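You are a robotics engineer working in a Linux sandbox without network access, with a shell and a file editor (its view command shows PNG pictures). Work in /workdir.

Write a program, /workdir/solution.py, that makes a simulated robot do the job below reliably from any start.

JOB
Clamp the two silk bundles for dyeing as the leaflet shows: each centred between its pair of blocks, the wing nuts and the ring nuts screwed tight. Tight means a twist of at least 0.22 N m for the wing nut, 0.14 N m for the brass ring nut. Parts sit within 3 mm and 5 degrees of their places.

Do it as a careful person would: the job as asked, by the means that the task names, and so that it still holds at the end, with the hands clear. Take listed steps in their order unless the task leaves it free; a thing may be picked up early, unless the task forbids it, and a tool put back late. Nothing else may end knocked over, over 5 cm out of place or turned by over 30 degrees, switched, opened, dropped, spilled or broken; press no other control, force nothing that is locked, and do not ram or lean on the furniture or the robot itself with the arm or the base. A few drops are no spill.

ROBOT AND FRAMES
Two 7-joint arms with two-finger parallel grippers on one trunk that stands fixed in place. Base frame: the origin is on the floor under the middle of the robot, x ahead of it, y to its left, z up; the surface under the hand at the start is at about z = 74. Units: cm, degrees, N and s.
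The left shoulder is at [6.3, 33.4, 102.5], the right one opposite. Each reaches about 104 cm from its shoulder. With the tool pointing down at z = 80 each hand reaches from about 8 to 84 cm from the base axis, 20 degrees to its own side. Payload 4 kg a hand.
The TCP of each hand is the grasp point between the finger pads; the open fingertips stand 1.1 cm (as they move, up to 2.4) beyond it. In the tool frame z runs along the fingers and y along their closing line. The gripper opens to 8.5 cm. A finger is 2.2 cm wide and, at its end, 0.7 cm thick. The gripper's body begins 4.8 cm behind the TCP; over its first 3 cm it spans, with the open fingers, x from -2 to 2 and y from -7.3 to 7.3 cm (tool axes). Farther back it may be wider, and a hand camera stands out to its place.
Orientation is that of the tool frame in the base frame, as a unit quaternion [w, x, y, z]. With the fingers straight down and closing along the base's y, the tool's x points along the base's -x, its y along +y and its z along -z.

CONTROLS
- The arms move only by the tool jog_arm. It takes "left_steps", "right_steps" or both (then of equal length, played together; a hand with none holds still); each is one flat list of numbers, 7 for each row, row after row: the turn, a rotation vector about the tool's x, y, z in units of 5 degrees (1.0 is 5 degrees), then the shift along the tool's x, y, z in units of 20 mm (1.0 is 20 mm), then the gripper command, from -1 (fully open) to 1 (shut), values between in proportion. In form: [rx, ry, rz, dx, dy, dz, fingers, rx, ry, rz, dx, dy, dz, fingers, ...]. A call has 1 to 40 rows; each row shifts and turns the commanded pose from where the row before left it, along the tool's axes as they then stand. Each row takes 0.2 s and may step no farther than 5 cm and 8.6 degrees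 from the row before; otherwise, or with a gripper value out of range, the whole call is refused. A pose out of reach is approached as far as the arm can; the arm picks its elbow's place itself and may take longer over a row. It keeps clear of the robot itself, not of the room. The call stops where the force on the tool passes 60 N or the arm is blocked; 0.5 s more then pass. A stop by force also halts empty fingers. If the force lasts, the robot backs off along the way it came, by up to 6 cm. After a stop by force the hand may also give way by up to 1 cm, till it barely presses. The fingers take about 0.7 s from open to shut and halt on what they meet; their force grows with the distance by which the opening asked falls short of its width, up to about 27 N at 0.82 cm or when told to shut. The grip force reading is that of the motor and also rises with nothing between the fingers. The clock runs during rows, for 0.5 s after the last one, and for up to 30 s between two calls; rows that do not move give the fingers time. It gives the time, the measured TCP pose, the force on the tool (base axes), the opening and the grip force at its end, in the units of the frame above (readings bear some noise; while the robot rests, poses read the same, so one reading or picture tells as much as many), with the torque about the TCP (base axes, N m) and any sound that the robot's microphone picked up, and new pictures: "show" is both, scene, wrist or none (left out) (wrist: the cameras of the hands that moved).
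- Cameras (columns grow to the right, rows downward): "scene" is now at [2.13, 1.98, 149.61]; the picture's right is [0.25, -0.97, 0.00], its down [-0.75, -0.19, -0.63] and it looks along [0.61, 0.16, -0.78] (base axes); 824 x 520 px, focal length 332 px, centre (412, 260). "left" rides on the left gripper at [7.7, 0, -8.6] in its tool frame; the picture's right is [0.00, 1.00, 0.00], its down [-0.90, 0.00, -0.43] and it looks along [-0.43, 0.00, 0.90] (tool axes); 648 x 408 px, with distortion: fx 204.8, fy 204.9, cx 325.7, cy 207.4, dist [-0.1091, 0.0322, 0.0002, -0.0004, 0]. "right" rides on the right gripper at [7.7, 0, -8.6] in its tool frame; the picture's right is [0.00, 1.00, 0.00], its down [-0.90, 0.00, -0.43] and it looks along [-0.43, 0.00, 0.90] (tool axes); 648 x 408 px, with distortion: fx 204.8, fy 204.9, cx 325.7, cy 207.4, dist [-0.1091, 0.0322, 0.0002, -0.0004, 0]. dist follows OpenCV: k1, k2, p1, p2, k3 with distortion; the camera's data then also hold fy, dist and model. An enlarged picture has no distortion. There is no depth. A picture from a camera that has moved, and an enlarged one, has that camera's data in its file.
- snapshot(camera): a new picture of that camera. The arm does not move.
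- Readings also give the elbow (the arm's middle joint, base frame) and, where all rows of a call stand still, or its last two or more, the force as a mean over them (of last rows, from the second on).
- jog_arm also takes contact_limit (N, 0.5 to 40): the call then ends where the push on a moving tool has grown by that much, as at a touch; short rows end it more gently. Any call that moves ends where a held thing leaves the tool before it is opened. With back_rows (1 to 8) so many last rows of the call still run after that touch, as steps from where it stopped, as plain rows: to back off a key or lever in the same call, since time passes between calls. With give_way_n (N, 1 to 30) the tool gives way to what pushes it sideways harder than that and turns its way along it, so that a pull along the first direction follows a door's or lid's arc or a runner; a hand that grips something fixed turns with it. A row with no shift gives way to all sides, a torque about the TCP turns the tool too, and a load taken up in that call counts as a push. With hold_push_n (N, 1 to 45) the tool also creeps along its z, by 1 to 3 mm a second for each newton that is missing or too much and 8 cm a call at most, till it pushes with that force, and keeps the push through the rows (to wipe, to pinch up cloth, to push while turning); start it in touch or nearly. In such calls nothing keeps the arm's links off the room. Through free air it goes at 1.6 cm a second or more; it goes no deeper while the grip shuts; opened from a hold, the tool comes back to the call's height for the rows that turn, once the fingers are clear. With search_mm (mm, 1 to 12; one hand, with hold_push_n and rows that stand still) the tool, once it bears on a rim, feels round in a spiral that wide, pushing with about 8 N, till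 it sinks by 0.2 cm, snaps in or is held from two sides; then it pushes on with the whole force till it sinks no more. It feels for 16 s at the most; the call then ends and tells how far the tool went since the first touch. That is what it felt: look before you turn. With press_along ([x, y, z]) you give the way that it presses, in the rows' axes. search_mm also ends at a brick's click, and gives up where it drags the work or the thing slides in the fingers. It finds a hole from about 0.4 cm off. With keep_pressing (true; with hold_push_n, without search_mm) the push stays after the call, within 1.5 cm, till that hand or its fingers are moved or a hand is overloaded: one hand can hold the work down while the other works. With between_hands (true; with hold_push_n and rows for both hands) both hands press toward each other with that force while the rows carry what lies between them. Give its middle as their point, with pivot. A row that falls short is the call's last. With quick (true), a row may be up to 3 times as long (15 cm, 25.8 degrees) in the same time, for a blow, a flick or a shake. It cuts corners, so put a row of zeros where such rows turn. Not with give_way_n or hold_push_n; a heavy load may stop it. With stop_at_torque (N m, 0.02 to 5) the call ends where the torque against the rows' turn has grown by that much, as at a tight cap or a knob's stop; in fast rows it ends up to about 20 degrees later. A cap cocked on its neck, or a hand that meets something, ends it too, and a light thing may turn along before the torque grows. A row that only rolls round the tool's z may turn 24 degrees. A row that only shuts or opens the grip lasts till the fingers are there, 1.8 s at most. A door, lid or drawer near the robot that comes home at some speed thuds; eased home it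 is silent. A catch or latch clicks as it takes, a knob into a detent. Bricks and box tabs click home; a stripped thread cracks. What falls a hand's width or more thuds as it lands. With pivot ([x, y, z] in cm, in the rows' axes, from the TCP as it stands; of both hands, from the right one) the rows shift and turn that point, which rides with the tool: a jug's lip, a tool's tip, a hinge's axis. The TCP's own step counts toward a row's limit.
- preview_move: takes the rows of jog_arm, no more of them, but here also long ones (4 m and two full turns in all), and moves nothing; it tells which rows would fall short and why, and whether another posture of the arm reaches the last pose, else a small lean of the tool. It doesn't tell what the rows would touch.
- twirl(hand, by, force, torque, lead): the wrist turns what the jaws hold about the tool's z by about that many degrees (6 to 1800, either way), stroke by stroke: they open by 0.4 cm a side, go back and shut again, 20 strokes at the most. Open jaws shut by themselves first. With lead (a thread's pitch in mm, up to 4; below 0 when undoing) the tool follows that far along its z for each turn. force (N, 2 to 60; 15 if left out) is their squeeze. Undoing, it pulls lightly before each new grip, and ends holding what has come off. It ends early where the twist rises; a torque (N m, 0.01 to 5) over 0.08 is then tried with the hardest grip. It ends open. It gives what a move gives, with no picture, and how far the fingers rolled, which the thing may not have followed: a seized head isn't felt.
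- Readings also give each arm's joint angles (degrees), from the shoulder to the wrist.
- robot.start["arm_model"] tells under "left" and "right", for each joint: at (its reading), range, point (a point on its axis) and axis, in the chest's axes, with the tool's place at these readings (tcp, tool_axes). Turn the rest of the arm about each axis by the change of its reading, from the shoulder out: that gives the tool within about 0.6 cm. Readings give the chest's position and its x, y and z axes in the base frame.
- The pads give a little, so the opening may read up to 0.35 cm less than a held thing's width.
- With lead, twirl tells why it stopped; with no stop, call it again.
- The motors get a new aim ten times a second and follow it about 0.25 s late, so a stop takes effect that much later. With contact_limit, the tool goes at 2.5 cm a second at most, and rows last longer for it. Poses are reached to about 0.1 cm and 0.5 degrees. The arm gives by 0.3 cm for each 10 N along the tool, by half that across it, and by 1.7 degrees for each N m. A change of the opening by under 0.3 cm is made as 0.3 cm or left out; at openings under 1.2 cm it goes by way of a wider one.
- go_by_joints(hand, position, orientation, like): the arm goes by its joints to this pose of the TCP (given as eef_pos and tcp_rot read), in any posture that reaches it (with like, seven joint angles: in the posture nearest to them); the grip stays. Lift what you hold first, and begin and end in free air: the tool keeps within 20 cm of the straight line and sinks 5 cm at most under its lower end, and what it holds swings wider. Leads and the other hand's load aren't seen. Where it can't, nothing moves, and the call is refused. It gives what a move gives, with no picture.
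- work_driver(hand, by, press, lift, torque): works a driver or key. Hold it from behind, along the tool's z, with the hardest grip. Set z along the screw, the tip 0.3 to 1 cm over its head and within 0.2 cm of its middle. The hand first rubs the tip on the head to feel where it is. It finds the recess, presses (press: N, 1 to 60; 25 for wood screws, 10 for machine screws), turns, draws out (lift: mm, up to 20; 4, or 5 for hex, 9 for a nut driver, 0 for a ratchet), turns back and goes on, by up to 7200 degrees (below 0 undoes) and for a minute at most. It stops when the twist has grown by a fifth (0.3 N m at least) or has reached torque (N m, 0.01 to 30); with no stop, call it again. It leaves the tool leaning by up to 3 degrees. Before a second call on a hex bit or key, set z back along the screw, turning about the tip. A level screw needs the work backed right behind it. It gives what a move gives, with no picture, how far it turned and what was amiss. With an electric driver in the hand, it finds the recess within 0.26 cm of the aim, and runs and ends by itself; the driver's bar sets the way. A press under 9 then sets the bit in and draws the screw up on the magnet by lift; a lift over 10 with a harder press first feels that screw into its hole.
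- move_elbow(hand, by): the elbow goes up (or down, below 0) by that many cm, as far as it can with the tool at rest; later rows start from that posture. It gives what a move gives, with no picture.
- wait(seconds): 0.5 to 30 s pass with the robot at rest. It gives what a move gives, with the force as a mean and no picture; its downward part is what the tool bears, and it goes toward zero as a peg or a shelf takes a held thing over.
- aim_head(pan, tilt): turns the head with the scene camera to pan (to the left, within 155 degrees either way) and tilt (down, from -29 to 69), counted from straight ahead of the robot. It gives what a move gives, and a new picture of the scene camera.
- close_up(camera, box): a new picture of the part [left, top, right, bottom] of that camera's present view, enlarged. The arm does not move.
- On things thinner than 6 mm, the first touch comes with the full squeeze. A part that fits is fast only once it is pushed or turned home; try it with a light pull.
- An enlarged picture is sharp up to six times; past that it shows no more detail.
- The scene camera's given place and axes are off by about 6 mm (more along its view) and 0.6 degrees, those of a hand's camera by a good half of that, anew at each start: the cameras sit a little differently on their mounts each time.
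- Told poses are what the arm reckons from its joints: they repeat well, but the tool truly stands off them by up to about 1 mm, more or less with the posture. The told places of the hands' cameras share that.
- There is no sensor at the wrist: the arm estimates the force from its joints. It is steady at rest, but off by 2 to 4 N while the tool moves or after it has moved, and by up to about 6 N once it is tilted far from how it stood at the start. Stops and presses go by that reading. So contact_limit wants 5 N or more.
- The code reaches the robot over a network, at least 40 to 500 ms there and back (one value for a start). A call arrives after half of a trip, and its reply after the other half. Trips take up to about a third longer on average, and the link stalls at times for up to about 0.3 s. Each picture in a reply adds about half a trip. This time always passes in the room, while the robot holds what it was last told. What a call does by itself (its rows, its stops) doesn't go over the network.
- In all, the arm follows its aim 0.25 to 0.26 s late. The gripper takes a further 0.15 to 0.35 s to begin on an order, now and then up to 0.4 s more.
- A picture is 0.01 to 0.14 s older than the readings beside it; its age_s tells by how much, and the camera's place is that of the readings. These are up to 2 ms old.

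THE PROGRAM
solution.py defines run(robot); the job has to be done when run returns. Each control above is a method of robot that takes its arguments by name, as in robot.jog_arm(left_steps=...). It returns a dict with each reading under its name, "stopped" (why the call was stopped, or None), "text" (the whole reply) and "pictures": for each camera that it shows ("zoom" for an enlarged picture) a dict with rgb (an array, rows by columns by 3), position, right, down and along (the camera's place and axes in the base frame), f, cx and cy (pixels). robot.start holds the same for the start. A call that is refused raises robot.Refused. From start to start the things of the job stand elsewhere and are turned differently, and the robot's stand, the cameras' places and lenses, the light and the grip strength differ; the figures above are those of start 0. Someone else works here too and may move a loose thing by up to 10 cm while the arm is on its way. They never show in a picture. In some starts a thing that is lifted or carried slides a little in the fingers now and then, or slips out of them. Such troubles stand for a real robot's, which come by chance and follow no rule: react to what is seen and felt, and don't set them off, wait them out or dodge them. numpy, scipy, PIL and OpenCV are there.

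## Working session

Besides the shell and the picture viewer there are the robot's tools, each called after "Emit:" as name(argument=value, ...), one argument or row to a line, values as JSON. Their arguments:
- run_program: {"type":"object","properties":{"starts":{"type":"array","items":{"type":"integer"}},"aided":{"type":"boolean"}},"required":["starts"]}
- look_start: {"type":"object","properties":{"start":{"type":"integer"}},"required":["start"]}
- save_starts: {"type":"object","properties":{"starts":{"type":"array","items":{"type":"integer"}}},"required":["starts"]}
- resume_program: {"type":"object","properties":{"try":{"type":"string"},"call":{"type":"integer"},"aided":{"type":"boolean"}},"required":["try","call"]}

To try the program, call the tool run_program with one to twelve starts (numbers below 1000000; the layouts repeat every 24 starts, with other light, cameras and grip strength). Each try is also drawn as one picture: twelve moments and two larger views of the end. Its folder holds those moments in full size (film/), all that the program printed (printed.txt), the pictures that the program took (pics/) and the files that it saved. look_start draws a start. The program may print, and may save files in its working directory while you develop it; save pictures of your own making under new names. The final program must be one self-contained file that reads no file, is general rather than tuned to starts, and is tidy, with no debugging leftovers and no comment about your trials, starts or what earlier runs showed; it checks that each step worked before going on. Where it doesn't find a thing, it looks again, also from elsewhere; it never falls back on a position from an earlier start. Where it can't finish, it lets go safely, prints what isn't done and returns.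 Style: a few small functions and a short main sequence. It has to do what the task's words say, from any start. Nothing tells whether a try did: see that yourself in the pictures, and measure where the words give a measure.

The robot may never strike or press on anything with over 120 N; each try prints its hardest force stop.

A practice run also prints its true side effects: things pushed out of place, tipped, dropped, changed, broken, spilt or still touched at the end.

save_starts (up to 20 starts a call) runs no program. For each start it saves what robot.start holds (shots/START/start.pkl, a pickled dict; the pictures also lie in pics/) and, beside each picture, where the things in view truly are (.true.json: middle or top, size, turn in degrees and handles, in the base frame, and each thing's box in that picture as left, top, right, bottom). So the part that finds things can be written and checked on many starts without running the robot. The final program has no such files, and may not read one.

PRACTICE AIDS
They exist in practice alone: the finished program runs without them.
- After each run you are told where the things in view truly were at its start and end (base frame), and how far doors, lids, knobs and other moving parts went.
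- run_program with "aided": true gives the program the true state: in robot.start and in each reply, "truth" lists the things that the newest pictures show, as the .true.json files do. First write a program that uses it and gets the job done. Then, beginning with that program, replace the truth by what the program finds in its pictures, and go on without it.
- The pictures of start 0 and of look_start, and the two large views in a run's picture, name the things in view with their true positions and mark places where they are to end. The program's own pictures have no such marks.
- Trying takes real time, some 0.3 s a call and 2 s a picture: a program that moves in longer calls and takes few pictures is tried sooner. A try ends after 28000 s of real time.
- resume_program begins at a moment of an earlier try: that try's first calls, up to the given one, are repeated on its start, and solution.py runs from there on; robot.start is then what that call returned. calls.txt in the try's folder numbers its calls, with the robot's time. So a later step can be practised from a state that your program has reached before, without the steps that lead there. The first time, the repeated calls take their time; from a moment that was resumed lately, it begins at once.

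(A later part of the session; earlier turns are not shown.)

```bash
cd /workdir; cat dev/p4*.py dev/p5*.py dev/p6*.py
```

```text
# ---------------------------------------------------------------- the arms

MOUNT = shift(7.68, 0, -8.583) @ turn(y=-25.5) @ turn(z=90)    # the hand camera in the tool's frame
REACH, WRIST = 72.8, 31.0                                      # shoulder to wrist at most; wrist to TCP
ELBOW_UP = [0, 15, 0, 100, 0, 65, 0]
PLAY = 1.4                                                     # extra opening round a part
HOUSING = np.array([((low, -side, -far), (high, side, -near)) for low, high, side, near, far in (
    (-2, 2, 4.4, 4.8, 7.8), (-1.4, 1.4, 6.8, 5.2, 9.3), (-3, 3, 3.6, 7.8, 14),    # palm, links, body
    (-3.8, 3.8, 2.2, 10.3, 14), (-5.4, -3, 2.4, 8.5, 12.2),                       # body and plug
    (3.8, 6.4, 1.3, 10.7, 14), (6.4, 9.8, 1.3, 8.4, 11.6),                        # stalk and camera
    (-4.5, 8, 4.5, 14, 17), (-4.5, 4.5, 4.5, 17, 33))])                           # wrist


class Trouble(Exception):
    """A step has not worked out as planned."""


def finger_boxes(inner, outer):
    """Boxes round both fingers, in the tool's frame, as they move between two openings."""
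    tip = fingertip(inner)
    one = np.array([((-x, inner / 2, back), (x, outer / 2 + y, front)) for x, y, back, front in
                    ((0.8, 0.7, tip - 0.3, tip), (1.1, 0.7, tip - 1, tip - 0.3), (1.1, 1.4, tip - 4, tip - 1),
                     (1.9, 1.4, -5.2, tip - 4), (1.4, 3.2, -5.2, tip - 4.2))])
    return np.concatenate([one, np.sort(one * [1, -1, 1], axis=1)])


@lru_cache(maxsize=None)
def gripper_skin(inner, outer, margin):
    """Points all over the gripper, grown by a margin everywhere but beyond the fingertips."""
    grow = np.array([[-1], [1]])
    fingers = np.minimum(finger_boxes(inner, outer) + grow * margin, [np.inf, np.inf, fingertip(inner)])
    skin = []
    for low, high in np.concatenate([fingers, HOUSING + grow * (margin + 0.2)]):
        axes = [np.linspace(a, b, int((b - a) / 0.65) + 2) for a, b in zip(low, high)]
        points = np.stack(np.meshgrid(*axes), -1).reshape(-1, 3)
        skin.append(points[(points == high).any(1) | (points == low)[:, :2].any(1)])
    return np.concatenate(skin)


def close_up(robot, camera, whole, points, margin):
    """An enlarged picture of some points and a margin round them; whole is the camera's full view."""
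    pixels, border = whole.project(points), margin * whole.f / norm(points - whole.pose[:3, 3], axis=1).mean()
    low, high = np.clip([pixels.min(0) - border, pixels.max(0) + border], 0, whole.size)
    half = whole.size / 2 * np.clip(((high - low) / whole.size).max(), 0.22, 1)
    middle = np.clip((low + high) / 2, half, whole.size - half)
    box = [int(edge) for edge in np.r_[middle - half, middle + half]]
    return robot.close_up(camera=camera, box=box)["pictures"]["zoom"]


class Arm:
    """One arm with its gripper and camera. Poses are in the frame in which its pictures are given."""

    def __init__(self, robot, side):
        self.robot, self.side, sign = robot, side, 1 if side == "left" else -1
        self.shoulder = np.array([6.3, 33.4 * sign, 102.5])
        self.rest = pointing_down((40, 5 + 41 * sign, 100), 0, 15)
        self.rolls = np.array([-120, 120]) - 15 * sign
        self.bias, self.correction = np.eye(4), np.eye(4)
        self.command, self.parked = -1.0, False
        self.held = None    # a Part, posed in the tool's frame
        self.note(robot.start)

    def note(self, reply):
        w, x, y, z = reply[self.side + "_tcp_rot"]
        self.position = shift(*reply[self.side + "_eef_pos"])
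        self.rotation = turn(*Rotation.from_quat([x, y, z, w]).as_rotvec(degrees=True))
        self.width, self.twist = reply[self.side + "_gripper_width"], reply[self.side + "_moment"][2]
        return reply.get("stopped")

    @property
    def pose(self):
        return self.position @ self.bias @ self.rotation

    def span(self, tool):
        """From the shoulder to the wrist."""
        return tool[:3, 3] - WRIST * tool[:3, 2] - self.shoulder

    def roll(self, tool):
        """How far the hand is turned about the upright from the middle of its range."""
        return wrap(bearing([tool[0, 0] - tool[1, 1], tool[1, 0] + tool[0, 1]]) - bearing(self.span(tool)))

    def within_reach(self, tool):
        span = self.span(tool)
        excess = max(0.0, norm(span[:2]) - np.sqrt(REACH ** 2 - span[2] ** 2))
        return shift(*-excess * unit(span[:2])) @ tool

    def line(self, start, goal, step):
        """Poses from start to goal, one per row, that keep the wrist within its range."""
        ends = []
        for tool in start, goal:
            yaw = bearing(self.span(tool)) + self.roll(tool)
            ends.append(np.r_[tool[:3, 3], rotation_of(tool @ turn(x=180) @ turn(z=-yaw)), yaw])
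        change = ends[1] - ends[0]
        count = int(max(norm(change[:3]) / step, (norm(change[3:6]) + abs(change[6])) / 8.3)) + 1
        return [shift(*at[:3]) @ turn(*at[3:6]) @ turn(z=at[6]) @ turn(x=180)
                for at in np.linspace(*ends, count + 1)[1:]]

    def jog(self, steps, **options):
        """Makes steps, each in the tool's frame; tells why it stopped early, if it did."""
        for first in range(0, len(steps), 40):
            rows = [[*rotation_of(step) / 5, *step[:3, 3] / 2, self.command] for step in steps[first:first + 40]]
            stopped = self.note(self.robot.jog_arm(**{self.side + "_steps": np.ravel(rows).tolist()}, **options))
            if self.held and self.width < 0.25:
                name, self.held = self.held.kind.name, None
                raise Trouble(f"the {name} has slipped out of the fingers")
            if stopped:
                return stopped

    def follow(self, poses, **options):
        self.parked = False
        return self.jog([inv(before) @ after for before, after in zip([self.pose] + poses, poses)], **options)

    def move(self, *goals, step=3.0):
        legs = zip((self.pose,) + goals, goals)
        stopped = self.follow([pose for start, goal in legs for pose in self.line(start, goal, step)])
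        if stopped:
            self.jog([np.eye(4)] * 5)
            raise Trouble(f"the {self.side} arm was stopped: {stopped}")

    def settle(self, goal):
        """Moves to a pose as closely as the joints allow."""
        for gain in 1.0, 0.8, 0.7, 0.7, 0.5:
            self.move(shift(*(1 - gain) * (self.pose - goal)[:3, 3]) @ goal, step=1.5)
            if norm((self.pose - goal)[:3, 3] * [1, 1, 0.5]) < 0.045:
                return
        if gap(self.pose, goal) > 0.25:
            raise Trouble(f"the {self.side} hand does not get to its place")

    def feel_to(self, goal, step):
        """Moves gently to a pose; False if something is in the way."""
        for _ in range(3):
            before = self.pose
            if not self.follow(self.line(before, goal, step), contact_limit=12) or gap(self.pose, goal) < 0.3:
                return True
            if gap(self.pose, before) < 0.3:
                break
        return False

    def open(self, width):
        self.command, self.held = max(-1.0, 1 - width / 4.25), None
        self.jog([np.eye(4)])

    def shut(self):
        self.command = 1.0
        self.jog([np.eye(4)])

    def go_by_joints(self, tool):
        x, y, z, w = Rotation.from_matrix(tool[:3, :3]).as_quat().tolist()
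        self.note(self.robot.go_by_joints(hand=self.side, position=tool[:3, 3].tolist(),
                                          orientation=[w, x, y, z], like=ELBOW_UP))

    def look(self, points, margin):
        """A close view of some points; it also aligns the arm's readings with its pictures."""
        whole = View(self.robot.start["pictures"][self.side])
        whole.pose = self.pose @ MOUNT @ self.correction
        picture = close_up(self.robot, self.side, whole, points, margin)
        self.bias = inv(self.position) @ camera_pose(picture) @ inv(MOUNT) @ inv(self.rotation)
        view = View(picture, self.correction)
        view.cover = [self.cover()]
        return view

    def calibrate(self):
        """Finds how the camera truly sits from where it sees the finger pads; tells whether it saw them."""
        self.open(6.0)
        pads = finger_pads(self.width)
        view = self.look(apply(self.pose, pads.corners), 1.3)
        view.cover = []
        fit = Fit([view], pads, self.pose, [0.9, 0.9, 1.2, 0.5, 0.5, 0.6], view.pose)
        if fit.support > 0.4:
            self.correction = self.correction @ inv(view.pose) @ self.pose @ inv(fit.pose) @ view.pose
        return fit.support > 0.4

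    def cover(self):
        """Triangles of the fingers and the palm, which hide things from the hand's camera."""
        boxes = np.concatenate([finger_boxes(self.width, self.width), HOUSING[:2]])
        lofts = [slab(*(high - low)) + [*(low + high)[:2] / 2, low[2]] for low, high in boxes]
        return apply(self.pose, Shape(*lofts).triangles)


# ---------------------------------------------------------------- what is where on the bench

ON_MAT = (0, 19, 0), (0, -19, 0)
BESIDE_MAT = [(x, y, -MAT_THICKNESS) for x, y in ((-30, 22), (-30, -22), (0, 55), (0, -55))]


class Relief:
    """A height map of the bench, for testing whether something stays clear of all that stands on it."""
    CELL, HALF = 0.15, 400

    def __init__(self, mat, parts):
        self.origin = inv(mat)
        y, x = (np.mgrid[-self.HALF:self.HALF, -self.HALF:self.HALF] * self.CELL)
        self.heights = np.where((np.abs(x) < MAT[0]) & (np.abs(y) < MAT[1]), 0, -MAT_THICKNESS)
        leaflet = np.where(np.abs(y) < 21, np.minimum(4 * (x - MAT[0] - 2.5), 30), -MAT_THICKNESS)
        triangles = apply(self.origin, np.concatenate([part.triangles for part in parts]))
        for triangle in triangles[np.argsort(triangles[..., 2].max(1))]:
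            cv2.fillConvexPoly(self.heights, self.cells(triangle), triangle[:, 2].max())
        self.heights = np.maximum(self.heights, leaflet)

    def cells(self, points):
        return np.clip(points[:, :2] / self.CELL + self.HALF + 0.5, 0, 2 * self.HALF - 1).astype(np.int32)

    def clears(self, pose, points):
        points = apply(self.origin @ pose, points)
        columns, rows = self.cells(points).T
        return (points[:, 2] > self.heights[rows, columns] - 0.15).all()


class Bench:
    """Both arms, and the mat, the base and the parts as they were last seen."""

    def __init__(self, robot):
        self.robot, self.arms = robot, [Arm(robot, "left"), Arm(robot, "right")]
        self.head_correction = np.eye(4)
        self.mat = self.base = None
        self.loose, self.rails = [], []
        self.fitted = []    # Parts posed in the base's frame, in the leaflet's order

    @property
    def stack(self):
        return [Part(part.kind, self.base.pose @ part.pose) for part in self.fitted]

    @property
    def things(self):
        return [self.base, *self.stack, *self.rails, *self.loose]

    def relief(self, without=None, extra=()):
        return Relief(self.mat, [part for part in [*self.things, *extra] if part is not without])

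    def missing(self):
        """The kinds of the parts that are still needed and whose whereabouts are not known."""
        needed = Counter(kind for kind, _ in LEAFLET[len(self.fitted):])
        return list((needed - Counter(part.kind for part in self.loose)).elements())

    def astray(self, part):
        """Whether a loose part has fallen over, or lies on the base or on another part."""
        return tilt(part.pose) > 8 or (part.pose - self.mat)[2, 3] > 0.6 + RAIL * (part.kind is WASHER)

    def over_rods(self, arm, tool, clearance):
        """The tool pose raised till the hand and what it holds are this far over the rods."""
        points = [gripper_skin(1.0, 8.5, 0.0)] + ([arm.held.corners] if arm.held else [])
        rise = self.mat[2, 3] + ROD_TOP + clearance - apply(tool, np.concatenate(points))[:, 2].min()
        return arm.within_reach(shift(z=max(rise, 0.0)) @ tool)

    def aloft(self, arm, tool):
        """The tool pose raised so far that the hand can travel over everything on the bench."""
        tallest = max(part.corners[:, 2].max() for part in self.things) - self.base.corners[:, 2].max()
        return self.over_rods(arm, tool, 2.0 + tallest)

    def park(self, arm):
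        if not arm.parked:
            arm.move(self.aloft(arm, arm.pose) if self.base else arm.pose, arm.rest)
            arm.go_by_joints(arm.rest)
            arm.parked = True

    def other(self, arm):
        return self.arms[arm is self.arms[0]]

    def travel(self, arm, tool):
        """Takes one hand up, across and down to a pose, with the other hand out of the way."""
        self.park(self.other(arm))
        arm.move(self.aloft(arm, arm.pose), self.aloft(arm, tool))
        arm.move(tool, step=1.1)

    def measure(self, arm, part, spread, views=(), yaws=(0,)):
        """The part's pose as a hand camera sees it, near the pose it is thought to have; else None.

        spread is as for a Fit, in level axes with x toward the camera's side of the hand; the part
        is tried turned by each of the yaws.
        """
        views = views or [arm.look(part.corners, spread[0] + 0.8)]
        near = [p.triangles for p in [self.base] + self.stack + self.loose if 1e-6 < gap(p.pose, part.pose) < 20]
        spread = np.array(spread) * [1, 1, 1, 1, 1, part.kind.period > 0]
        frame = shift(*part.pose[:3, 3]) @ turn(z=heading(arm.pose))
        fits = [Fit(views, part.kind.shape, part.pose @ turn(z=yaw), spread, frame, near) for yaw in yaws]
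        fit = max(fits, key=lambda fit: fit.support)
        return fit.pose if fit.support > 0.55 * part.kind.clarity else None

    def base_view(self, arm, slack):
        view = arm.look(self.base.corners, 1 + slack)
        view.cover += [apply(arm.pose, arm.held.triangles)] if arm.held else []
        return view

    def measure_base(self, arm, slack, views=()):
        """Brings the base's pose up to date from where the hand is; slack is how far it may be off."""
        pose = self.measure(arm, Part(BASE, levelled(self.base.pose)), [slack, slack, slack / 2, 0.6, 0.6, 4 * slack],
                            [self.base_view(arm, slack), *views])
        if pose is None:
            raise Trouble("the base is not where it was")
        self.base.pose = pose

    def head_view(self, whole, middle, radius):
        corners = middle + radius * np.array([(-1, -1, 0), (1, -1, 0), (1, 1, 0), (-1, 1, 0)])
        return View(close_up(self.robot, "scene", whole, corners, 0), self.head_correction)

    def aim_head(self, pan):
        for arm in self.arms:
            self.park(arm)
        return View(self.robot.aim_head(pan=pan, tilt=50)["pictures"]["scene"], self.head_correction)

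    def find_base(self):
        """Finds the mat and the base with the head, measures the base with a hand and aligns the head to it."""
        level = 74 + MAT_THICKNESS if self.mat is None else self.mat[2, 3]
        for pan in 5, 30, -20:
            whole = self.aim_head(pan)
            mat = find_mat(whole, np.array([60, 0, level]))
            view = mat is not None and self.head_view(whole, mat[:3, 3], 24)
            found = view and sightings(view, BASE, mat[:3, 3], 16)
            if found:
                break
        else:
            raise Trouble("the mat with the base is not in sight")
        seen = max(found, key=lambda sighting: sighting[0])[1].pose
        outward = self.base.pose[:3, 0] if self.fitted else seen[:3, 3] * [0, 1, 0]
        seen = max((seen @ spin for spin in BASE.spins), key=lambda pose: pose[:3, 0] @ outward)
        self.mat, self.base = mat, Part(BASE, seen)
        tool = pointing_down(seen[:3, 3] + [-8, 0, ROD_TOP + 6], 0, 25)
        arm = min(self.arms, key=lambda arm: norm(arm.span(tool)))
        self.travel(arm, tool)
        for slack in 3.5, 0.6:
            self.measure_base(arm, slack)
        fix = self.base.pose @ inv(seen)
        self.head_correction = self.head_correction @ inv(view.pose) @ fix @ view.pose
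        whole.pose = fix @ whole.pose
        mat = find_mat(whole, self.base.pose[:3, 3])
        self.mat = self.mat if mat is None else mat

    def head_sightings(self, kinds, spots):
        """The parts of some kinds that the head sees lying flat round spots in the mat's frame, clearest first."""
        whole, found = self.aim_head(5), []
        for middle in apply(self.mat, spots):
            view = self.head_view(whole, middle, 24).overlooking(self.things, self.mat)
            for kind in dict.fromkeys(kinds):
                found += sightings(view, kind, middle + [0, 0, RAIL * (kind is WASHER)], 23)
        return [part for _, part in sorted(found, key=lambda sighting: -sighting[0])]

    def take_stock(self):
        """Notes the parts as they have been laid out on the mat."""
        self.loose, self.rails = [], []
        for part in self.head_sightings(self.missing(), ON_MAT):
            room = all(gap(p.pose, part.pose) > 0.6 * min(p.kind.shape.radius + part.kind.shape.radius, 6)
                       for p in self.loose)
            if room and part.kind in self.missing():
                self.loose.append(Part(part.kind, part.pose if tilt(part.pose) > 3 else levelled(part.pose)))
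        self.rails = [Part(WASHER_RAIL, shift(*(part.pose - self.mat)[:2, 3]) @ self.mat)
                      for part in self.loose if part.kind is WASHER]

    def survey(self, point, margin):
        """Looks at a point and a margin round it from three sides with the nearer hand; the arm and its views."""
        height = self.mat[2, 3] + ROD_TOP + 7
        tools = [pointing_down([*point[:2] + side, height], 0, 22) for side in ((-3, -8), (-13, 0), (-3, 8))]
        arm, views = min(self.arms, key=lambda arm: abs(norm(arm.span(tools[1])) - 45)), []
        arm.open(8.5)
        for tool in tools:
            self.travel(arm, arm.within_reach(tool))
            views.append(arm.look(point[None], margin))
        return arm, views

    def leads(self, kind, near):
        """Points at which a missing part may be: round a given one, where the head sees it, anywhere on the mat."""
        def round_about(point):
            middle = np.r_[point[:2], self.mat[2, 3]]
            return strangers(self.unexplained(self.survey(middle, 18)[1]), kind, middle)

        yield from round_about(near)
        for spots in ON_MAT, BESIDE_MAT:
            yield from [part.centre for part in self.head_sightings([kind], spots)[:2]]
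        for point in apply(self.mat, [(-3, 0, 0), (-3, -26, 0), (-3, 26, 0)]):
            yield from round_about(point)

    def unexplained(self, views):
        return [view.overlooking([Part(BOARD, self.mat), *self.things], self.mat) for view in views]

    def find(self, kind, near):
        """Searches for a missing part, beginning round a point, and notes how it lies."""
        for lead in self.leads(kind, near):
            views = self.survey(lead, 1.3 * kind.shape.radius + 3)[1]
            part = Part(kind, fit_any_way_up(self.unexplained(views), kind, lead))
            fit = fit_at_rest(views, part, [p.triangles for p in self.things if gap(p.pose, part.pose) < 20])
            known = any(p.kind is kind and norm(p.centre - part.centre) < 1.5 for p in self.things)
            if not known and max(merit(view, kind, fit, 0.9) for view in views) > 0.65:
                self.loose.append(Part(kind, fit.pose))
                return


# ---------------------------------------------------------------- choosing hand and grip

@dataclass
class Move:
    arm: Arm
    part: Part
    grip: Grip
    grasp: np.ndarray    # the tool in the part's frame
    goal: np.ndarray     # where the part is to go
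    final: bool = False  # whether that is its place in the clamp


def cheapest(options):
    """The option of least cost among (cost, option) pairs."""
    return min(options, key=lambda pair: pair[0], default=(np.inf, None))


def strain(arm, tool, relief, width, rise=3.0, play=PLAY):
    """The cost of a tool pose and of rising from it; infinite where it is out of reach or touches something."""
    span, roll = norm(arm.span(shift(z=rise) @ tool)), arm.roll(tool)
    if not 30 < span < REACH or not arm.rolls[0] < roll < arm.rolls[1]:
        return np.inf
    cost = np.inf
    for margin, crowding in (0.1, 7), (0.35, 3), (0.7, 1), (1.3, 0):
        if not relief.clears(tool, gripper_skin(width, min(width + play, 8.5), margin)):
            break
        cost = crowding
    return cost + max(0.0, span - 70) + (roll / 90) ** 2


def headroom(bench, part):
    """How far a part has to go straight up or down: on the base, past the rods."""
    on_base = bench.astray(part) and norm((part.pose - bench.base.pose)[:2, 3]) < 11
    return ROD_TOP + 0.7 - (part.pose - bench.mat)[2, 3] if on_base else 3.0


def grasps(grip, leans):
    """Tool poses in a part's frame, with their costs. A leaning hand holds it by the pads' lower corners."""
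    for offset, lean in itertools.product(grip.offsets, leans):
        side = np.clip(lean / 30, -0.5, 0.5)
        height = grip.tips + (1.1 - abs(side)) * abs(np.sin(np.radians(lean)))
        tool = pointing_down((offset, 0, height), grip.yaw, lean) @ shift(side, 0, -fingertip(grip.width))
        yield abs(offset) * 0.7 + abs(lean) / 8, tool


def plan_move(bench, part, goal, final, relief):
    """The best way to carry a part to a goal, with its cost. Nuts go on upright and in their proper grip."""
    kind, moves = part.kind, []
    strict = final and kind in NUTS
    lift, rise = headroom(bench, part), headroom(bench, Part(kind, goal))
    for arm, (rank, grip) in itertools.product(bench.arms, enumerate(kind.grips[:1] if strict else kind.grips)):
        above = goal if final else shift(z=max(0.0, 0.1 - grip.tips)) @ goal
        for cost, grasp in grasps(grip, (0,) if strict else grip.leans):
            taking, spin = cheapest((strain(arm, part.pose @ spin @ grasp, relief, grip.width, lift), spin)
                                    for spin in kind.spins)
            if cost + 5 * rank + taking < cheapest(moves)[0]:
                laying, end = cheapest((strain(arm, above @ end @ grasp, relief, grip.width, rise), end)
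                                       for end in kind.spins)
                move = Move(arm, part, grip, spin @ grasp, above @ end @ inv(spin), final)
                moves.append((cost + 5 * rank + taking + laying, move))
    return cheapest(moves)


def free_spots(bench, kind, relief):
    """Poses on the mat where a part would lie clear of all else, those handiest for both arms first."""
    size = np.abs(kind.shape.corners[:, :2]).max(0)
    footprint = np.array([(x, y, 0) for x in np.linspace(-1, 1, 25) * (size[0] + 1.2)
                          for y in np.linspace(-1, 1, 11) * (size[1] + 1.2)])
    spots = [bench.mat @ shift(x, y) for x in np.arange(-12.5, 10, 2.5) for y in np.arange(-30, 31, 3)]
    for spot_pose in sorted(spots, key=lambda pose: max(norm(pose[:3, 3] - arm.shoulder) for arm in bench.arms)):
        for yaw in (90, 0, 45, 135)[:4 if kind.period == 180 else 1]:
            pose = spot_pose @ turn(z=yaw)
            on_mat = (np.abs(apply(inv(bench.mat) @ pose, kind.shape.corners)[:, :2]) < MAT - 0.5).all()
            if on_mat and relief.clears(pose, footprint):
                yield pose


def plan_relay(bench, part, goal, relief):
    """The best move to a free spot from which the part can be carried on to its goal, with the cost of both."""
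    moves = []
    for pose in itertools.islice(free_spots(bench, part.kind, relief), 30):
        onward = plan_move(bench, Part(part.kind, pose), goal, True, relief)[0]
        if onward < cheapest(moves)[0]:
            cost, move = plan_move(bench, part, pose, False, relief)
            moves.append((cost + onward + 4, move))
    return cheapest(moves)


def rescue_grasps(part):
    """Grips that close about level on a part however it lies, each with its cost and the tool in the part's frame."""
    axes = [(part.pose @ turn(z=angle))[:3, 0] for angle in range(0, 180, 90 if part.kind.period else 30)]
    offsets = (0, 4, -4, 8, -8) if part.kind is BAR else (0,)
    for axis, side in itertools.product([a for a in [*axes, part.pose[:3, 2]] if abs(a[2]) < 0.98], (0, 180)):
        frame = turn(z=bearing(axis) + side)
        corners = apply(inv(frame), part.corners)
        one, other = (corners[abs(corners[:, 1] - end) < 0.3].mean(0) for end in np.sort(corners[:, 1])[[0, -1]])
        grip = Grip(round(np.ptp(corners[:, 1]), 1), 0.0, offsets, (0, 10, -10, 20, -25, 32, -42, 45, 55, 63))
        if not 0.7 < grip.width < 8:
            continue
        skew = min(norm((one - other)[::2]) / grip.width, 1.0)
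        levels = {max(corners[:, 2].min() - 0.03, min(one[2], other[2]) - depth) for depth in (0.8, 0.35)}
        for offset, lean, sway, tips in itertools.product(offsets, grip.leans, (0, 6, -6), levels):
            corner = frame @ shift(*(one + other)[:2] / 2, tips + 0.5 + grip.width * abs(sway) / 100) @ turn(x=sway)
            tool = corner @ pointing_down((0, 0, 0), 0, lean) @ shift(0.6 * np.sign(lean), 0, 0.5 - fingertip(grip.width))
            cost = 12 * skew + abs(offset) + abs(lean) / 16 + abs(sway) + 4 * (tips - min(levels))
            yield cost, grip, shift(offset) @ inv(part.pose) @ tool


def holds_on(bench, part, relief):
    """The rescue grips that a hand can get to, cheapest first."""
    holds = [(cost + strain(arm, part.pose @ grasp, relief, grip.width, headroom(bench, part)),
              Move(arm, part, grip, grasp, part.pose))
             for cost, grip, grasp in rescue_grasps(part) for arm in bench.arms]
    return sorted((hold for hold in holds if hold[0] < np.inf), key=lambda hold: hold[0])[:120]


def resting(part, spot_pose, slant):
    """The pose of a part on a spot when it is tipped the way it is now, but by this angle."""
    attitude = turn(*slant * unit(np.cross(part.pose[2, :3], [0, 0, 1])))
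    corners = apply(attitude, part.kind.shape.corners)
    return spot_pose @ shift(*-corners.mean(0)[:2], -corners[:, 2].min()) @ attitude


def plan_putting(holds, goals, relief):
    """The best pair of a hold and a goal, with its cost; the flatter the goal, the better."""
    best = np.inf, None
    for goal, (cost, move) in itertools.product(goals, holds):
        cost += tilt(goal) / 5
        if cost < best[0]:
            tool = shift(z=0.2) @ goal @ move.grasp
            cost += (180 - tilt(tool)) / 16 + strain(move.arm, tool, relief, move.grip.width)
            best = cheapest([best, (cost, replace(move, goal=goal))])
    return best


def plan_rescue(bench, part, relief):
    """A move that leaves a fallen part where it drops upright; failing that, where it can be righted from."""
    def righting(fallen, holds):
        slants = (0, 20) if part.kind in NUTS else (0, 25, 55)
        return plan_putting(holds, [resting(fallen, pose, slant) for slant in slants for pose in spots], relief)

    spots = [pose @ spin for pose in itertools.islice(free_spots(bench, part.kind, relief), 0, 33, 3)
             for spin in part.kind.spins[::1 if part.kind.period else 3]]
    holds = holds_on(bench, part, relief)
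    best = righting(part, holds)
    for pose in spots if best[0] == np.inf else ():
        moved = Part(part.kind, resting(part, pose, tilt(part.pose)))
        cost, move = plan_putting(holds, [moved.pose], relief)
        if cost < np.inf and righting(moved, holds_on(bench, moved, relief))[0] < np.inf:
            return cost, move
    return best


def plan(bench, parts, goal):
    """The next move that brings one of the parts toward the goal. Strays go by way of a free spot."""
    reliefs = [(part, bench.relief(part)) for part in parts]
    moves = [plan_move(bench, part, goal, True, relief) for part, relief in reliefs if not bench.astray(part)]
    if cheapest(moves)[0] > 9:
        moves += [plan_relay(bench, part, goal, relief) for part, relief in reliefs if tilt(part.pose) < 8]
    if cheapest(moves)[0] == np.inf:
        moves += [plan_rescue(bench, part, relief) for part, relief in reliefs]
    cost, move = cheapest(moves)
    if cost == np.inf:
        bench.loose.remove(parts[0])
        raise Trouble(f"neither hand can get at the {parts[0].kind.name}")
    return move
```

```bash
cd /workdir; cat dev/p7*.py dev/p8*.py 
```

```text
# ---------------------------------------------------------------- taking and laying parts

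HOVER = shift(z=4.5)
SIDESTEPS = [shift(x, y) for x, y in ((0, 0), (0.12, 0), (-0.12, 0), (0, 0.12), (0, -0.12), (0.24, 0), (-0.24, 0))]


def take(bench, move):
    """Grips a part and lifts it. Returns False, without touching it, if a close look calls for a new plan."""
    arm, part = move.arm, move.part
    arm.open(move.grip.width + PLAY)
    bench.travel(arm, arm.within_reach(HOVER @ part.pose @ move.grasp))
    usual = move.grip in part.kind.grips
    expected, seen = part.pose, bench.measure(arm, part, [1.5, 1.5, 0.8, 4, 4, 15] if usual else [0.4] * 3 + [3] * 3)
    bench.loose.remove(part)
    if seen is None:
        raise Trouble(f"the {part.kind.name} is not where it was")
    part.pose = seen if tilt(seen) > 3 else levelled(seen)
    if usual and (gap(part.pose, expected) > 0.6 or norm(rotation_of(inv(expected) @ part.pose)) > 6):
        bench.loose.append(part)
        return False
    tool = part.pose @ move.grasp
    tips = apply(tool, [(x, 0, fingertip(move.grip.width)) for x in (-1, 1)])[:, 2].min()
    arm.settle(shift(z=min(part.corners[:, 2].max() - tips + 0.5, 3.0)) @ tool)
    if not arm.feel_to(tool, 0.3):
        raise Trouble(f"the fingers meet something beside the {part.kind.name}")
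    arm.settle(tool)
    arm.shut()
    if arm.width < 0.25 or usual and abs(arm.width - move.grip.width) > 0.45:
        raise Trouble(f"the fingers have not closed on the {part.kind.name}")
    arm.held = Part(part.kind, inv(move.grasp))
    arm.move(arm.within_reach(HOVER @ tool), step=1.0)
    return True


def measure_held(bench, arm, view):
    """Brings the pose of the held part up to date; a slide is believed only if it fits clearly better.

    Silk is narrowed by the grip, and a slight droop of it is left out of account.
    """
    part, tool, silk = arm.held, arm.pose, arm.held.kind.shape is BUNDLE
    pads = shift(*apply(tool, [0, 0, fingertip(arm.width) - 0.5])) @ turn(z=heading(tool))
    guess = tool @ np.diag([1, SQUASH if silk else 1, 1, 1]) @ part.pose
    spreads = ([0.4, 0.15, 0.25 * (part.kind in HARDWARE), 0, 0, 2], [0.8, 0.15, 0.8, 2, 0 if silk else 10, 2],
               [2.5, 0.3, 2, 5, 45, 5])
    fits = [Fit([view], part.kind.shape, guess, spread, pads, [bench.base.triangles]) for spread in spreads]
    doubts = 1, 1.2, 1.8 if silk and tilt(inv(guess) @ fits[2].pose) < 6 else 1.3
    fit = fits[np.argmax([fit.support / doubt for fit, doubt in zip(fits, doubts)])]
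    if fit.support < 0.5 * part.kind.clarity:
        raise Trouble(f"the {part.kind.name} cannot be made out between the fingers")
    part.pose = inv(tool) @ fit.pose @ inv(guess) @ tool @ part.pose
    view.cover.append(apply(tool, part.triangles))


def release(arm):
    arm.open(arm.width + PLAY)
    arm.move(arm.within_reach(shift(z=2.5) @ arm.pose), step=1.0)


def set_down(bench, arm, goal):
    """Puts the held part on a free spot of the mat. One that is let go aslant has to be looked for again."""
    part = arm.held
    bench.travel(arm, arm.within_reach(HOVER @ goal @ inv(part.pose)))
    with contextlib.suppress(Trouble):
        measure_held(bench, arm, arm.look(apply(arm.pose, part.corners), 1.5))
    arm.feel_to(shift(z=0.8) @ goal @ inv(part.pose), 0.5)
    arm.feel_to(shift(z=-0.1) @ goal @ inv(part.pose), 0.15)
    if tilt(goal) < 3:
        bench.loose.append(Part(part.kind, shift(z=bench.mat[2, 3] - goal[2, 3]) @ goal))
    release(arm)


def aim(bench, move, place, slack, views=()):
    """Measures the grip and the base anew; the tool pose that puts the held part at its place on the base."""
    arm, part, small = move.arm, move.arm.held, move.part.kind in HARDWARE
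    rod_tip = apply(bench.base.pose, [[place[0, 3], 0, ROD_TOP]])
    view = arm.look(np.r_[apply(arm.pose, part.corners), rod_tip[:int(small)]], 1.2)
    measure_held(bench, arm, view)
    bench.measure_base(arm, slack, [view] if small else views)
    tool = bench.base.pose @ place @ inv(part.pose)
    skin = gripper_skin(move.grip.width, move.grip.width, -0.1)
    if not bench.relief().clears(shift(z=0.1) @ tool, skin) or part.kind in NUTS and tilt(tool) < 175:
        raise Trouble(f"the {part.kind.name} has slid too far in the fingers")
    return tool


def approach(bench, move, place):
    """Carries the held part over its place, checking base and grip by eye; the tool pose that puts it there."""
    arm, kind = move.arm, move.part.kind
    tool, views = bench.base.pose @ place @ move.grasp, []
    if kind is BAR:
        bench.travel(arm, bench.over_rods(arm, tool @ shift(y=-6), 2.5))
        views.append(bench.base_view(arm, 1.0))
    aside = shift(-1.5 * (kind in HARDWARE), 6 * (kind is BAR))
    bench.travel(arm, bench.over_rods(arm, tool @ aside, 2.5))
    tool = aim(bench, move, place, 1.0, views)
    arm.move(bench.over_rods(arm, tool, 2.0 if kind in ON_RODS else 1.0))
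    if kind in ON_RODS:
        return tool
    if not arm.feel_to(shift(z=2) @ tool, 0.5):
        raise Trouble("the hand meets something over the stack")
    return aim(bench, move, place, 0.4)


def bring(bench, move):
    """Carries the held part down to its place in the clamp. If it catches on a rod's tip, it is aimed anew."""
    arm, kind, place = move.arm, move.part.kind, inv(bench.base.pose) @ move.goal
    rise = ROD_TOP + 0.5 - place[2, 3] if kind in ON_RODS else 0.6
    for sidestep in SIDESTEPS if kind in ON_RODS else SIDESTEPS[:1]:
        tool, up = approach(bench, move, place) @ sidestep, bench.base.pose[:3, 2]
        arm.settle(shift(*rise * up) @ tool)
        if arm.feel_to(shift(*max(0.0, rise - 1.5) * up) @ tool, 0.15) and arm.feel_to(tool, 0.4):
            return place
    raise Trouble(f"the {kind.name} does not go down to its place")


def look_down(bench, arm):
    """Brings the hand's camera straight over the stack."""
    tool = bench.over_rods(arm, arm.pose, 1.0)
    arm.move(tool, arm.within_reach(shift(*(bench.base.pose - tool @ MOUNT)[:2, 3]) @ tool), step=2.0)


def nudge(bench, move, seen, goal):
    """Grips a part on the stack once more and shifts it to its goal."""
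    arm = move.arm
    bench.travel(arm, shift(z=2.5) @ seen @ move.grasp)
    arm.settle(seen @ move.grasp)
    arm.shut()
    arm.move(shift(z=0.4) @ arm.pose)
    arm.settle(shift(z=0.4) @ goal @ move.grasp)
    arm.move(shift(z=0.05) @ goal @ move.grasp, step=0.2)


def sits(seen, goal, tolerance):
    error = inv(goal) @ seen
    return norm(error[:3, 3] * [1, 1, 0.3]) < tolerance and abs(heading(error)) < 2.5


def lay(bench, move):
    """Lays the held part in the clamp, checks by eye where it sits and shifts it if it is off."""
    arm, kind = move.arm, move.part.kind
    place, on_rod = shift(z=-kind.let_go) @ bring(bench, move), kind in ON_RODS
    for tolerance in 0.12, 0.15, 0.2, 0.2:
        release(arm)
        if not on_rod:
            look_down(bench, arm)
        bench.measure_base(arm, 0.4)
        goal = bench.base.pose @ place
        seen = bench.measure(arm, Part(kind, goal), [0.8, 0.8, 0.15, 0, 0, 8])
        if seen is None:
            raise Trouble(f"the {kind.name} is not to be seen at its place")
        if sits(seen, goal, tolerance + 0.2 * on_rod):
            bench.fitted.append(Part(kind, place))
            return
        if on_rod:
            break
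        nudge(bench, move, shift(z=(goal - seen)[2, 3]) @ seen, goal)
    raise Trouble(f"the {kind.name} lies off its place")


def set_aside(bench, arm):
    """Puts down whatever the hand holds, wherever there is room: flat if that can be done, else as it hangs."""
    part, relief = Part(arm.held.kind, arm.pose @ arm.held.pose), bench.relief()
    goals = [resting(part, pose @ spin, slant) for pose in itertools.islice(free_spots(bench, part.kind, relief), 40)
             for spin in part.kind.spins for slant in (0, tilt(part.pose))]
    costs = [strain(arm, shift(z=0.4) @ goal @ inv(arm.held.pose), relief, round(arm.width, 1)) + tilt(goal) ** 0.5
             for goal in goals]
    set_down(bench, arm, goals[np.argmin(costs)])


# ---------------------------------------------------------------- screwing the nuts

WIDE = 5.4    # an opening at which the fingers can turn round either nut


def screw(bench, arm, nut, angle, **options):
    """Turns the hand clockwise about the nut in its fingers, sinking with the thread."""
    start = arm.pose
    axis = shift(*apply(start, (inv(start) @ bench.base.pose @ nut.pose)[:3, 3] * [1, 0, 1]))
    arm.follow([axis @ shift(z=-PITCH * a / 360) @ turn(z=-a) @ inv(axis) @ start
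                for a in np.linspace(0, angle, int(angle / 8) + 3)[1:]], **options)
    nut.pose = nut.pose @ shift(z=-PITCH * angle / 360) @ turn(z=heading(arm.pose) - heading(start))
    nut.screwed += angle


def stroke_left(arm):
    return arm.roll(arm.pose) - arm.rolls[0] - 25


def height(bench, index):
    """How far a nut stands over its seat."""
    return (bench.fitted[index].pose - LEAFLET[index][1])[2, 3]


def touch(arm, tool):
    """Lowers the hand toward a pose till it bears lightly; how high it then stands."""
    arm.move(shift(z=0.6 + (tool - arm.pose)[2, 3]) @ arm.pose, step=0.4)
    arm.settle(shift(z=0.6) @ tool)
    arm.jog([np.eye(4)] * 8, hold_push_n=6)
    return arm.pose[2, 3]


def feel_for_rod(bench, move):
    """Sets the held ring nut beside its aim, then at and round it, till the rod's tip enters its blind hole."""
    arm, place = move.arm, inv(bench.base.pose) @ move.goal
    for side in 1, -1, 1:
        tool = approach(bench, move, place)
        rim = touch(arm, tool @ shift(y=0.35 * side))
        if any(0.08 < rim - touch(arm, tool @ sidestep) < 0.35 for sidestep in SIDESTEPS):
            return place
    raise Trouble("the ring nut does not go onto its rod")


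def start_nut(bench, move):
    """Sets the held nut on its rod and gives it its first turn, with a light push."""
    arm, kind = move.arm, move.part.kind
    nut = Part(kind, (feel_for_rod if kind is RING_NUT else bring)(bench, move))
    bench.fitted.append(nut)
    arm.held = None
    screw(bench, arm, nut, max(stroke_left(arm), 10.0), hold_push_n=6)


def nut_grasp(bench, arm, nut):
    """The tool pose on a nut from which the longest stroke can be made."""
    grasp = next(grasps(nut.kind.grips[0], (0,)))[1]
    tools = [bench.base.pose @ nut.pose @ spin @ grasp for spin in nut.kind.spins]
    return min(tools, key=lambda tool: (arm.rolls[1] + 10 - arm.roll(tool)) % 360)


def regrip(bench, arm, index):
    """Opens, turns back, measures the nut on its rod and grips it again."""
    nut = bench.fitted[index]
    arm.open(WIDE)
    arm.move(shift(z=0.3) @ nut_grasp(bench, arm, nut), step=1.0)
    view = arm.look(bench.stack[index].corners, 1.5)
    bench.measure_base(arm, 0.5, [view])
    seen = bench.measure(arm, bench.stack[index], [0.002, 0.15, 0.3, 0, 0, 10], [view], range(-15, 46, 15))
    if seen is None:
        if nut.screwed < 270:
            bench.fitted.remove(nut)
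        raise Trouble(f"the {nut.kind.name} is not to be seen on its rod")
    seen = inv(bench.base.pose) @ seen
    nut.pose = shift(nut.pose[0, 3], 0, seen[2, 3]) @ turn(z=heading(seen))
    arm.settle(nut_grasp(bench, arm, nut))
    arm.shut()
    if abs(arm.width - nut.kind.grips[0].width) > 0.3:
        raise Trouble(f"the fingers have not closed on the {nut.kind.name}")


def go_to_nut(bench, index):
    """Brings the nearer hand over a nut, unless it is there already."""
    nut = bench.fitted[index]
    there = [arm for arm in bench.arms if gap(arm.pose, nut_grasp(bench, arm, nut)) < 1]
    if there:
        return there[0]
    arm = min(bench.arms, key=lambda arm: norm(arm.span(nut_grasp(bench, arm, nut))))
    arm.open(WIDE)
    bench.travel(arm, arm.within_reach(shift(z=3.5) @ nut_grasp(bench, arm, nut)))
    bench.measure_base(arm, 1.0)
    return arm


def run_down(bench, index):
    """Screws a nut down, half a turn at a time, till by eye or by the count of turns it is near its seat."""
    arm, nut = go_to_nut(bench, index), bench.fitted[index]
    while min(height(bench, index), nut.kind.let_go - PITCH * nut.screwed / 360) > 0.13:
        regrip(bench, arm, index)
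        push = {"hold_push_n": 6} if height(bench, index) > nut.kind.let_go - 0.08 else {}
        screw(bench, arm, nut, stroke_left(arm), **push)
    arm.open(WIDE)


def steadying_pose(bench, arm, nut):
    """Where on the base shut fingers can bear on the plate's margin, clear of the hand that turns the nut."""
    relief, options = bench.relief(), []
    own_side = np.sign(apply(inv(bench.base.pose), arm.shoulder)[0])
    spots = [(6 * own_side, 4.1, 0), (0, 4.35, 5), (-6 * own_side, 4.1, 12)]
    for (x, y, cost), side, roll, lean in itertools.product(spots, (-1, 1), range(-40, 41, 10), (48, 55, 62)):
        point = apply(bench.base.pose, [x, y * side, PLATE])
        tool = pointing_down(point, bearing(point - arm.shoulder) + roll, lean) @ shift(1.1, 0, -fingertip(0))
        skin = apply(inv(nut.pose) @ tool, gripper_skin(0.0, 0.0, 0.0))
        room = (norm(skin[:, :2], axis=1) - np.interp(skin[:, 2], [0, 4, 8, 10], [4, 7.3, 7.3, 10])).min()
        cost += strain(arm, tool @ shift(z=-1.2), relief, 0.0, 0.0, 0.0) / 2 + (roll / 20) ** 2
        cost += 2 * max(0.0, 4 - room) + max(0.0, 40 - norm(arm.span(tool))) / 3
        options.append((cost if room > 1 else np.inf, inv(bench.base.pose) @ tool))
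    cost, tool = cheapest(options)
    if cost == np.inf:
        raise Trouble("there is no room to steady the base")
    return tool


@contextlib.contextmanager
def steadied(bench, arm, nut):
    """Holds the base down with one hand, so that it does not turn with the nut."""
    on_base = steadying_pose(bench, arm, nut)
    tool = bench.base.pose @ on_base
    back = -unit(tool[:2, 2])
    far, near = pointing_down(tool[:3, 3] + [*13 * back, 10], bearing(-back), 30), shift(*2 * back, 3) @ tool
    arm.shut()
    try:
        arm.move(far, near, step=1.5)
        bench.measure_base(arm, 1.0)
        tool = bench.base.pose @ on_base
        arm.move(shift(z=1) @ tool, step=1.0)
        arm.feel_to(shift(z=-0.2) @ tool, 0.15)
        arm.jog([np.eye(4)] * 4, hold_push_n=16, keep_pressing=True,
                press_along=([*0.3 * back, -1] @ tool[:3, :3]).tolist())
        if gap(arm.pose, tool) > 0.8:
            raise Trouble("the steadying hand does not bear on the plate")
        yield
    finally:
        arm.move(shift(z=1.5) @ arm.pose, near, far, step=1.5)
        bench.park(arm)


def twist_home(bench, arm, nut):
    """One stroke in small steps; tells whether the nut has stood firm against its full twist.

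    The twist reading is rough, so the hand goes on till the seated nut begins to pry the fingers apart.
    That takes well over the twist asked for, and also limits it.
    """
    least = arm.twist
    while stroke_left(arm) > 0:
        screw(bench, arm, nut, 10)
        least = min(least, arm.twist)
        if arm.width > nut.kind.grips[0].width + 0.15:
            return arm.twist - least > nut.kind.tight
    return False


def tighten(bench, index, lowest=-np.inf):
    """Screws a nut on, with the base steadied, till it is tight or down to a height; tells whether it is tight."""
    arm, nut = go_to_nut(bench, index), bench.fitted[index]
    with steadied(bench, bench.other(arm), bench.stack[index]):
        try:
            for _ in range(14):
                regrip(bench, arm, index)
                tight = twist_home(bench, arm, nut)
                if tight or height(bench, index) < lowest:
                    break
            else:
                raise Trouble(f"the {nut.kind.name} does not come tight")
        finally:
            arm.open(WIDE)
    arm.move(bench.aloft(arm, arm.pose), step=1.5)
    if tight and height(bench, index) > 0.4:
        raise Trouble(f"the {nut.kind.name} sticks above its seat")
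    return tight


def tighten_evenly(bench, index, other):
    """Tightens the two wing nuts by turns, so that the top bar stays level, till both stand firm."""
    was_tight = False
    for _ in range(10):
        tight = tighten(bench, index, height(bench, other) - 0.06)
        if tight and was_tight:
            return
        index, other, was_tight = other, index, tight
    raise Trouble("the wing nuts do not come tight")
```

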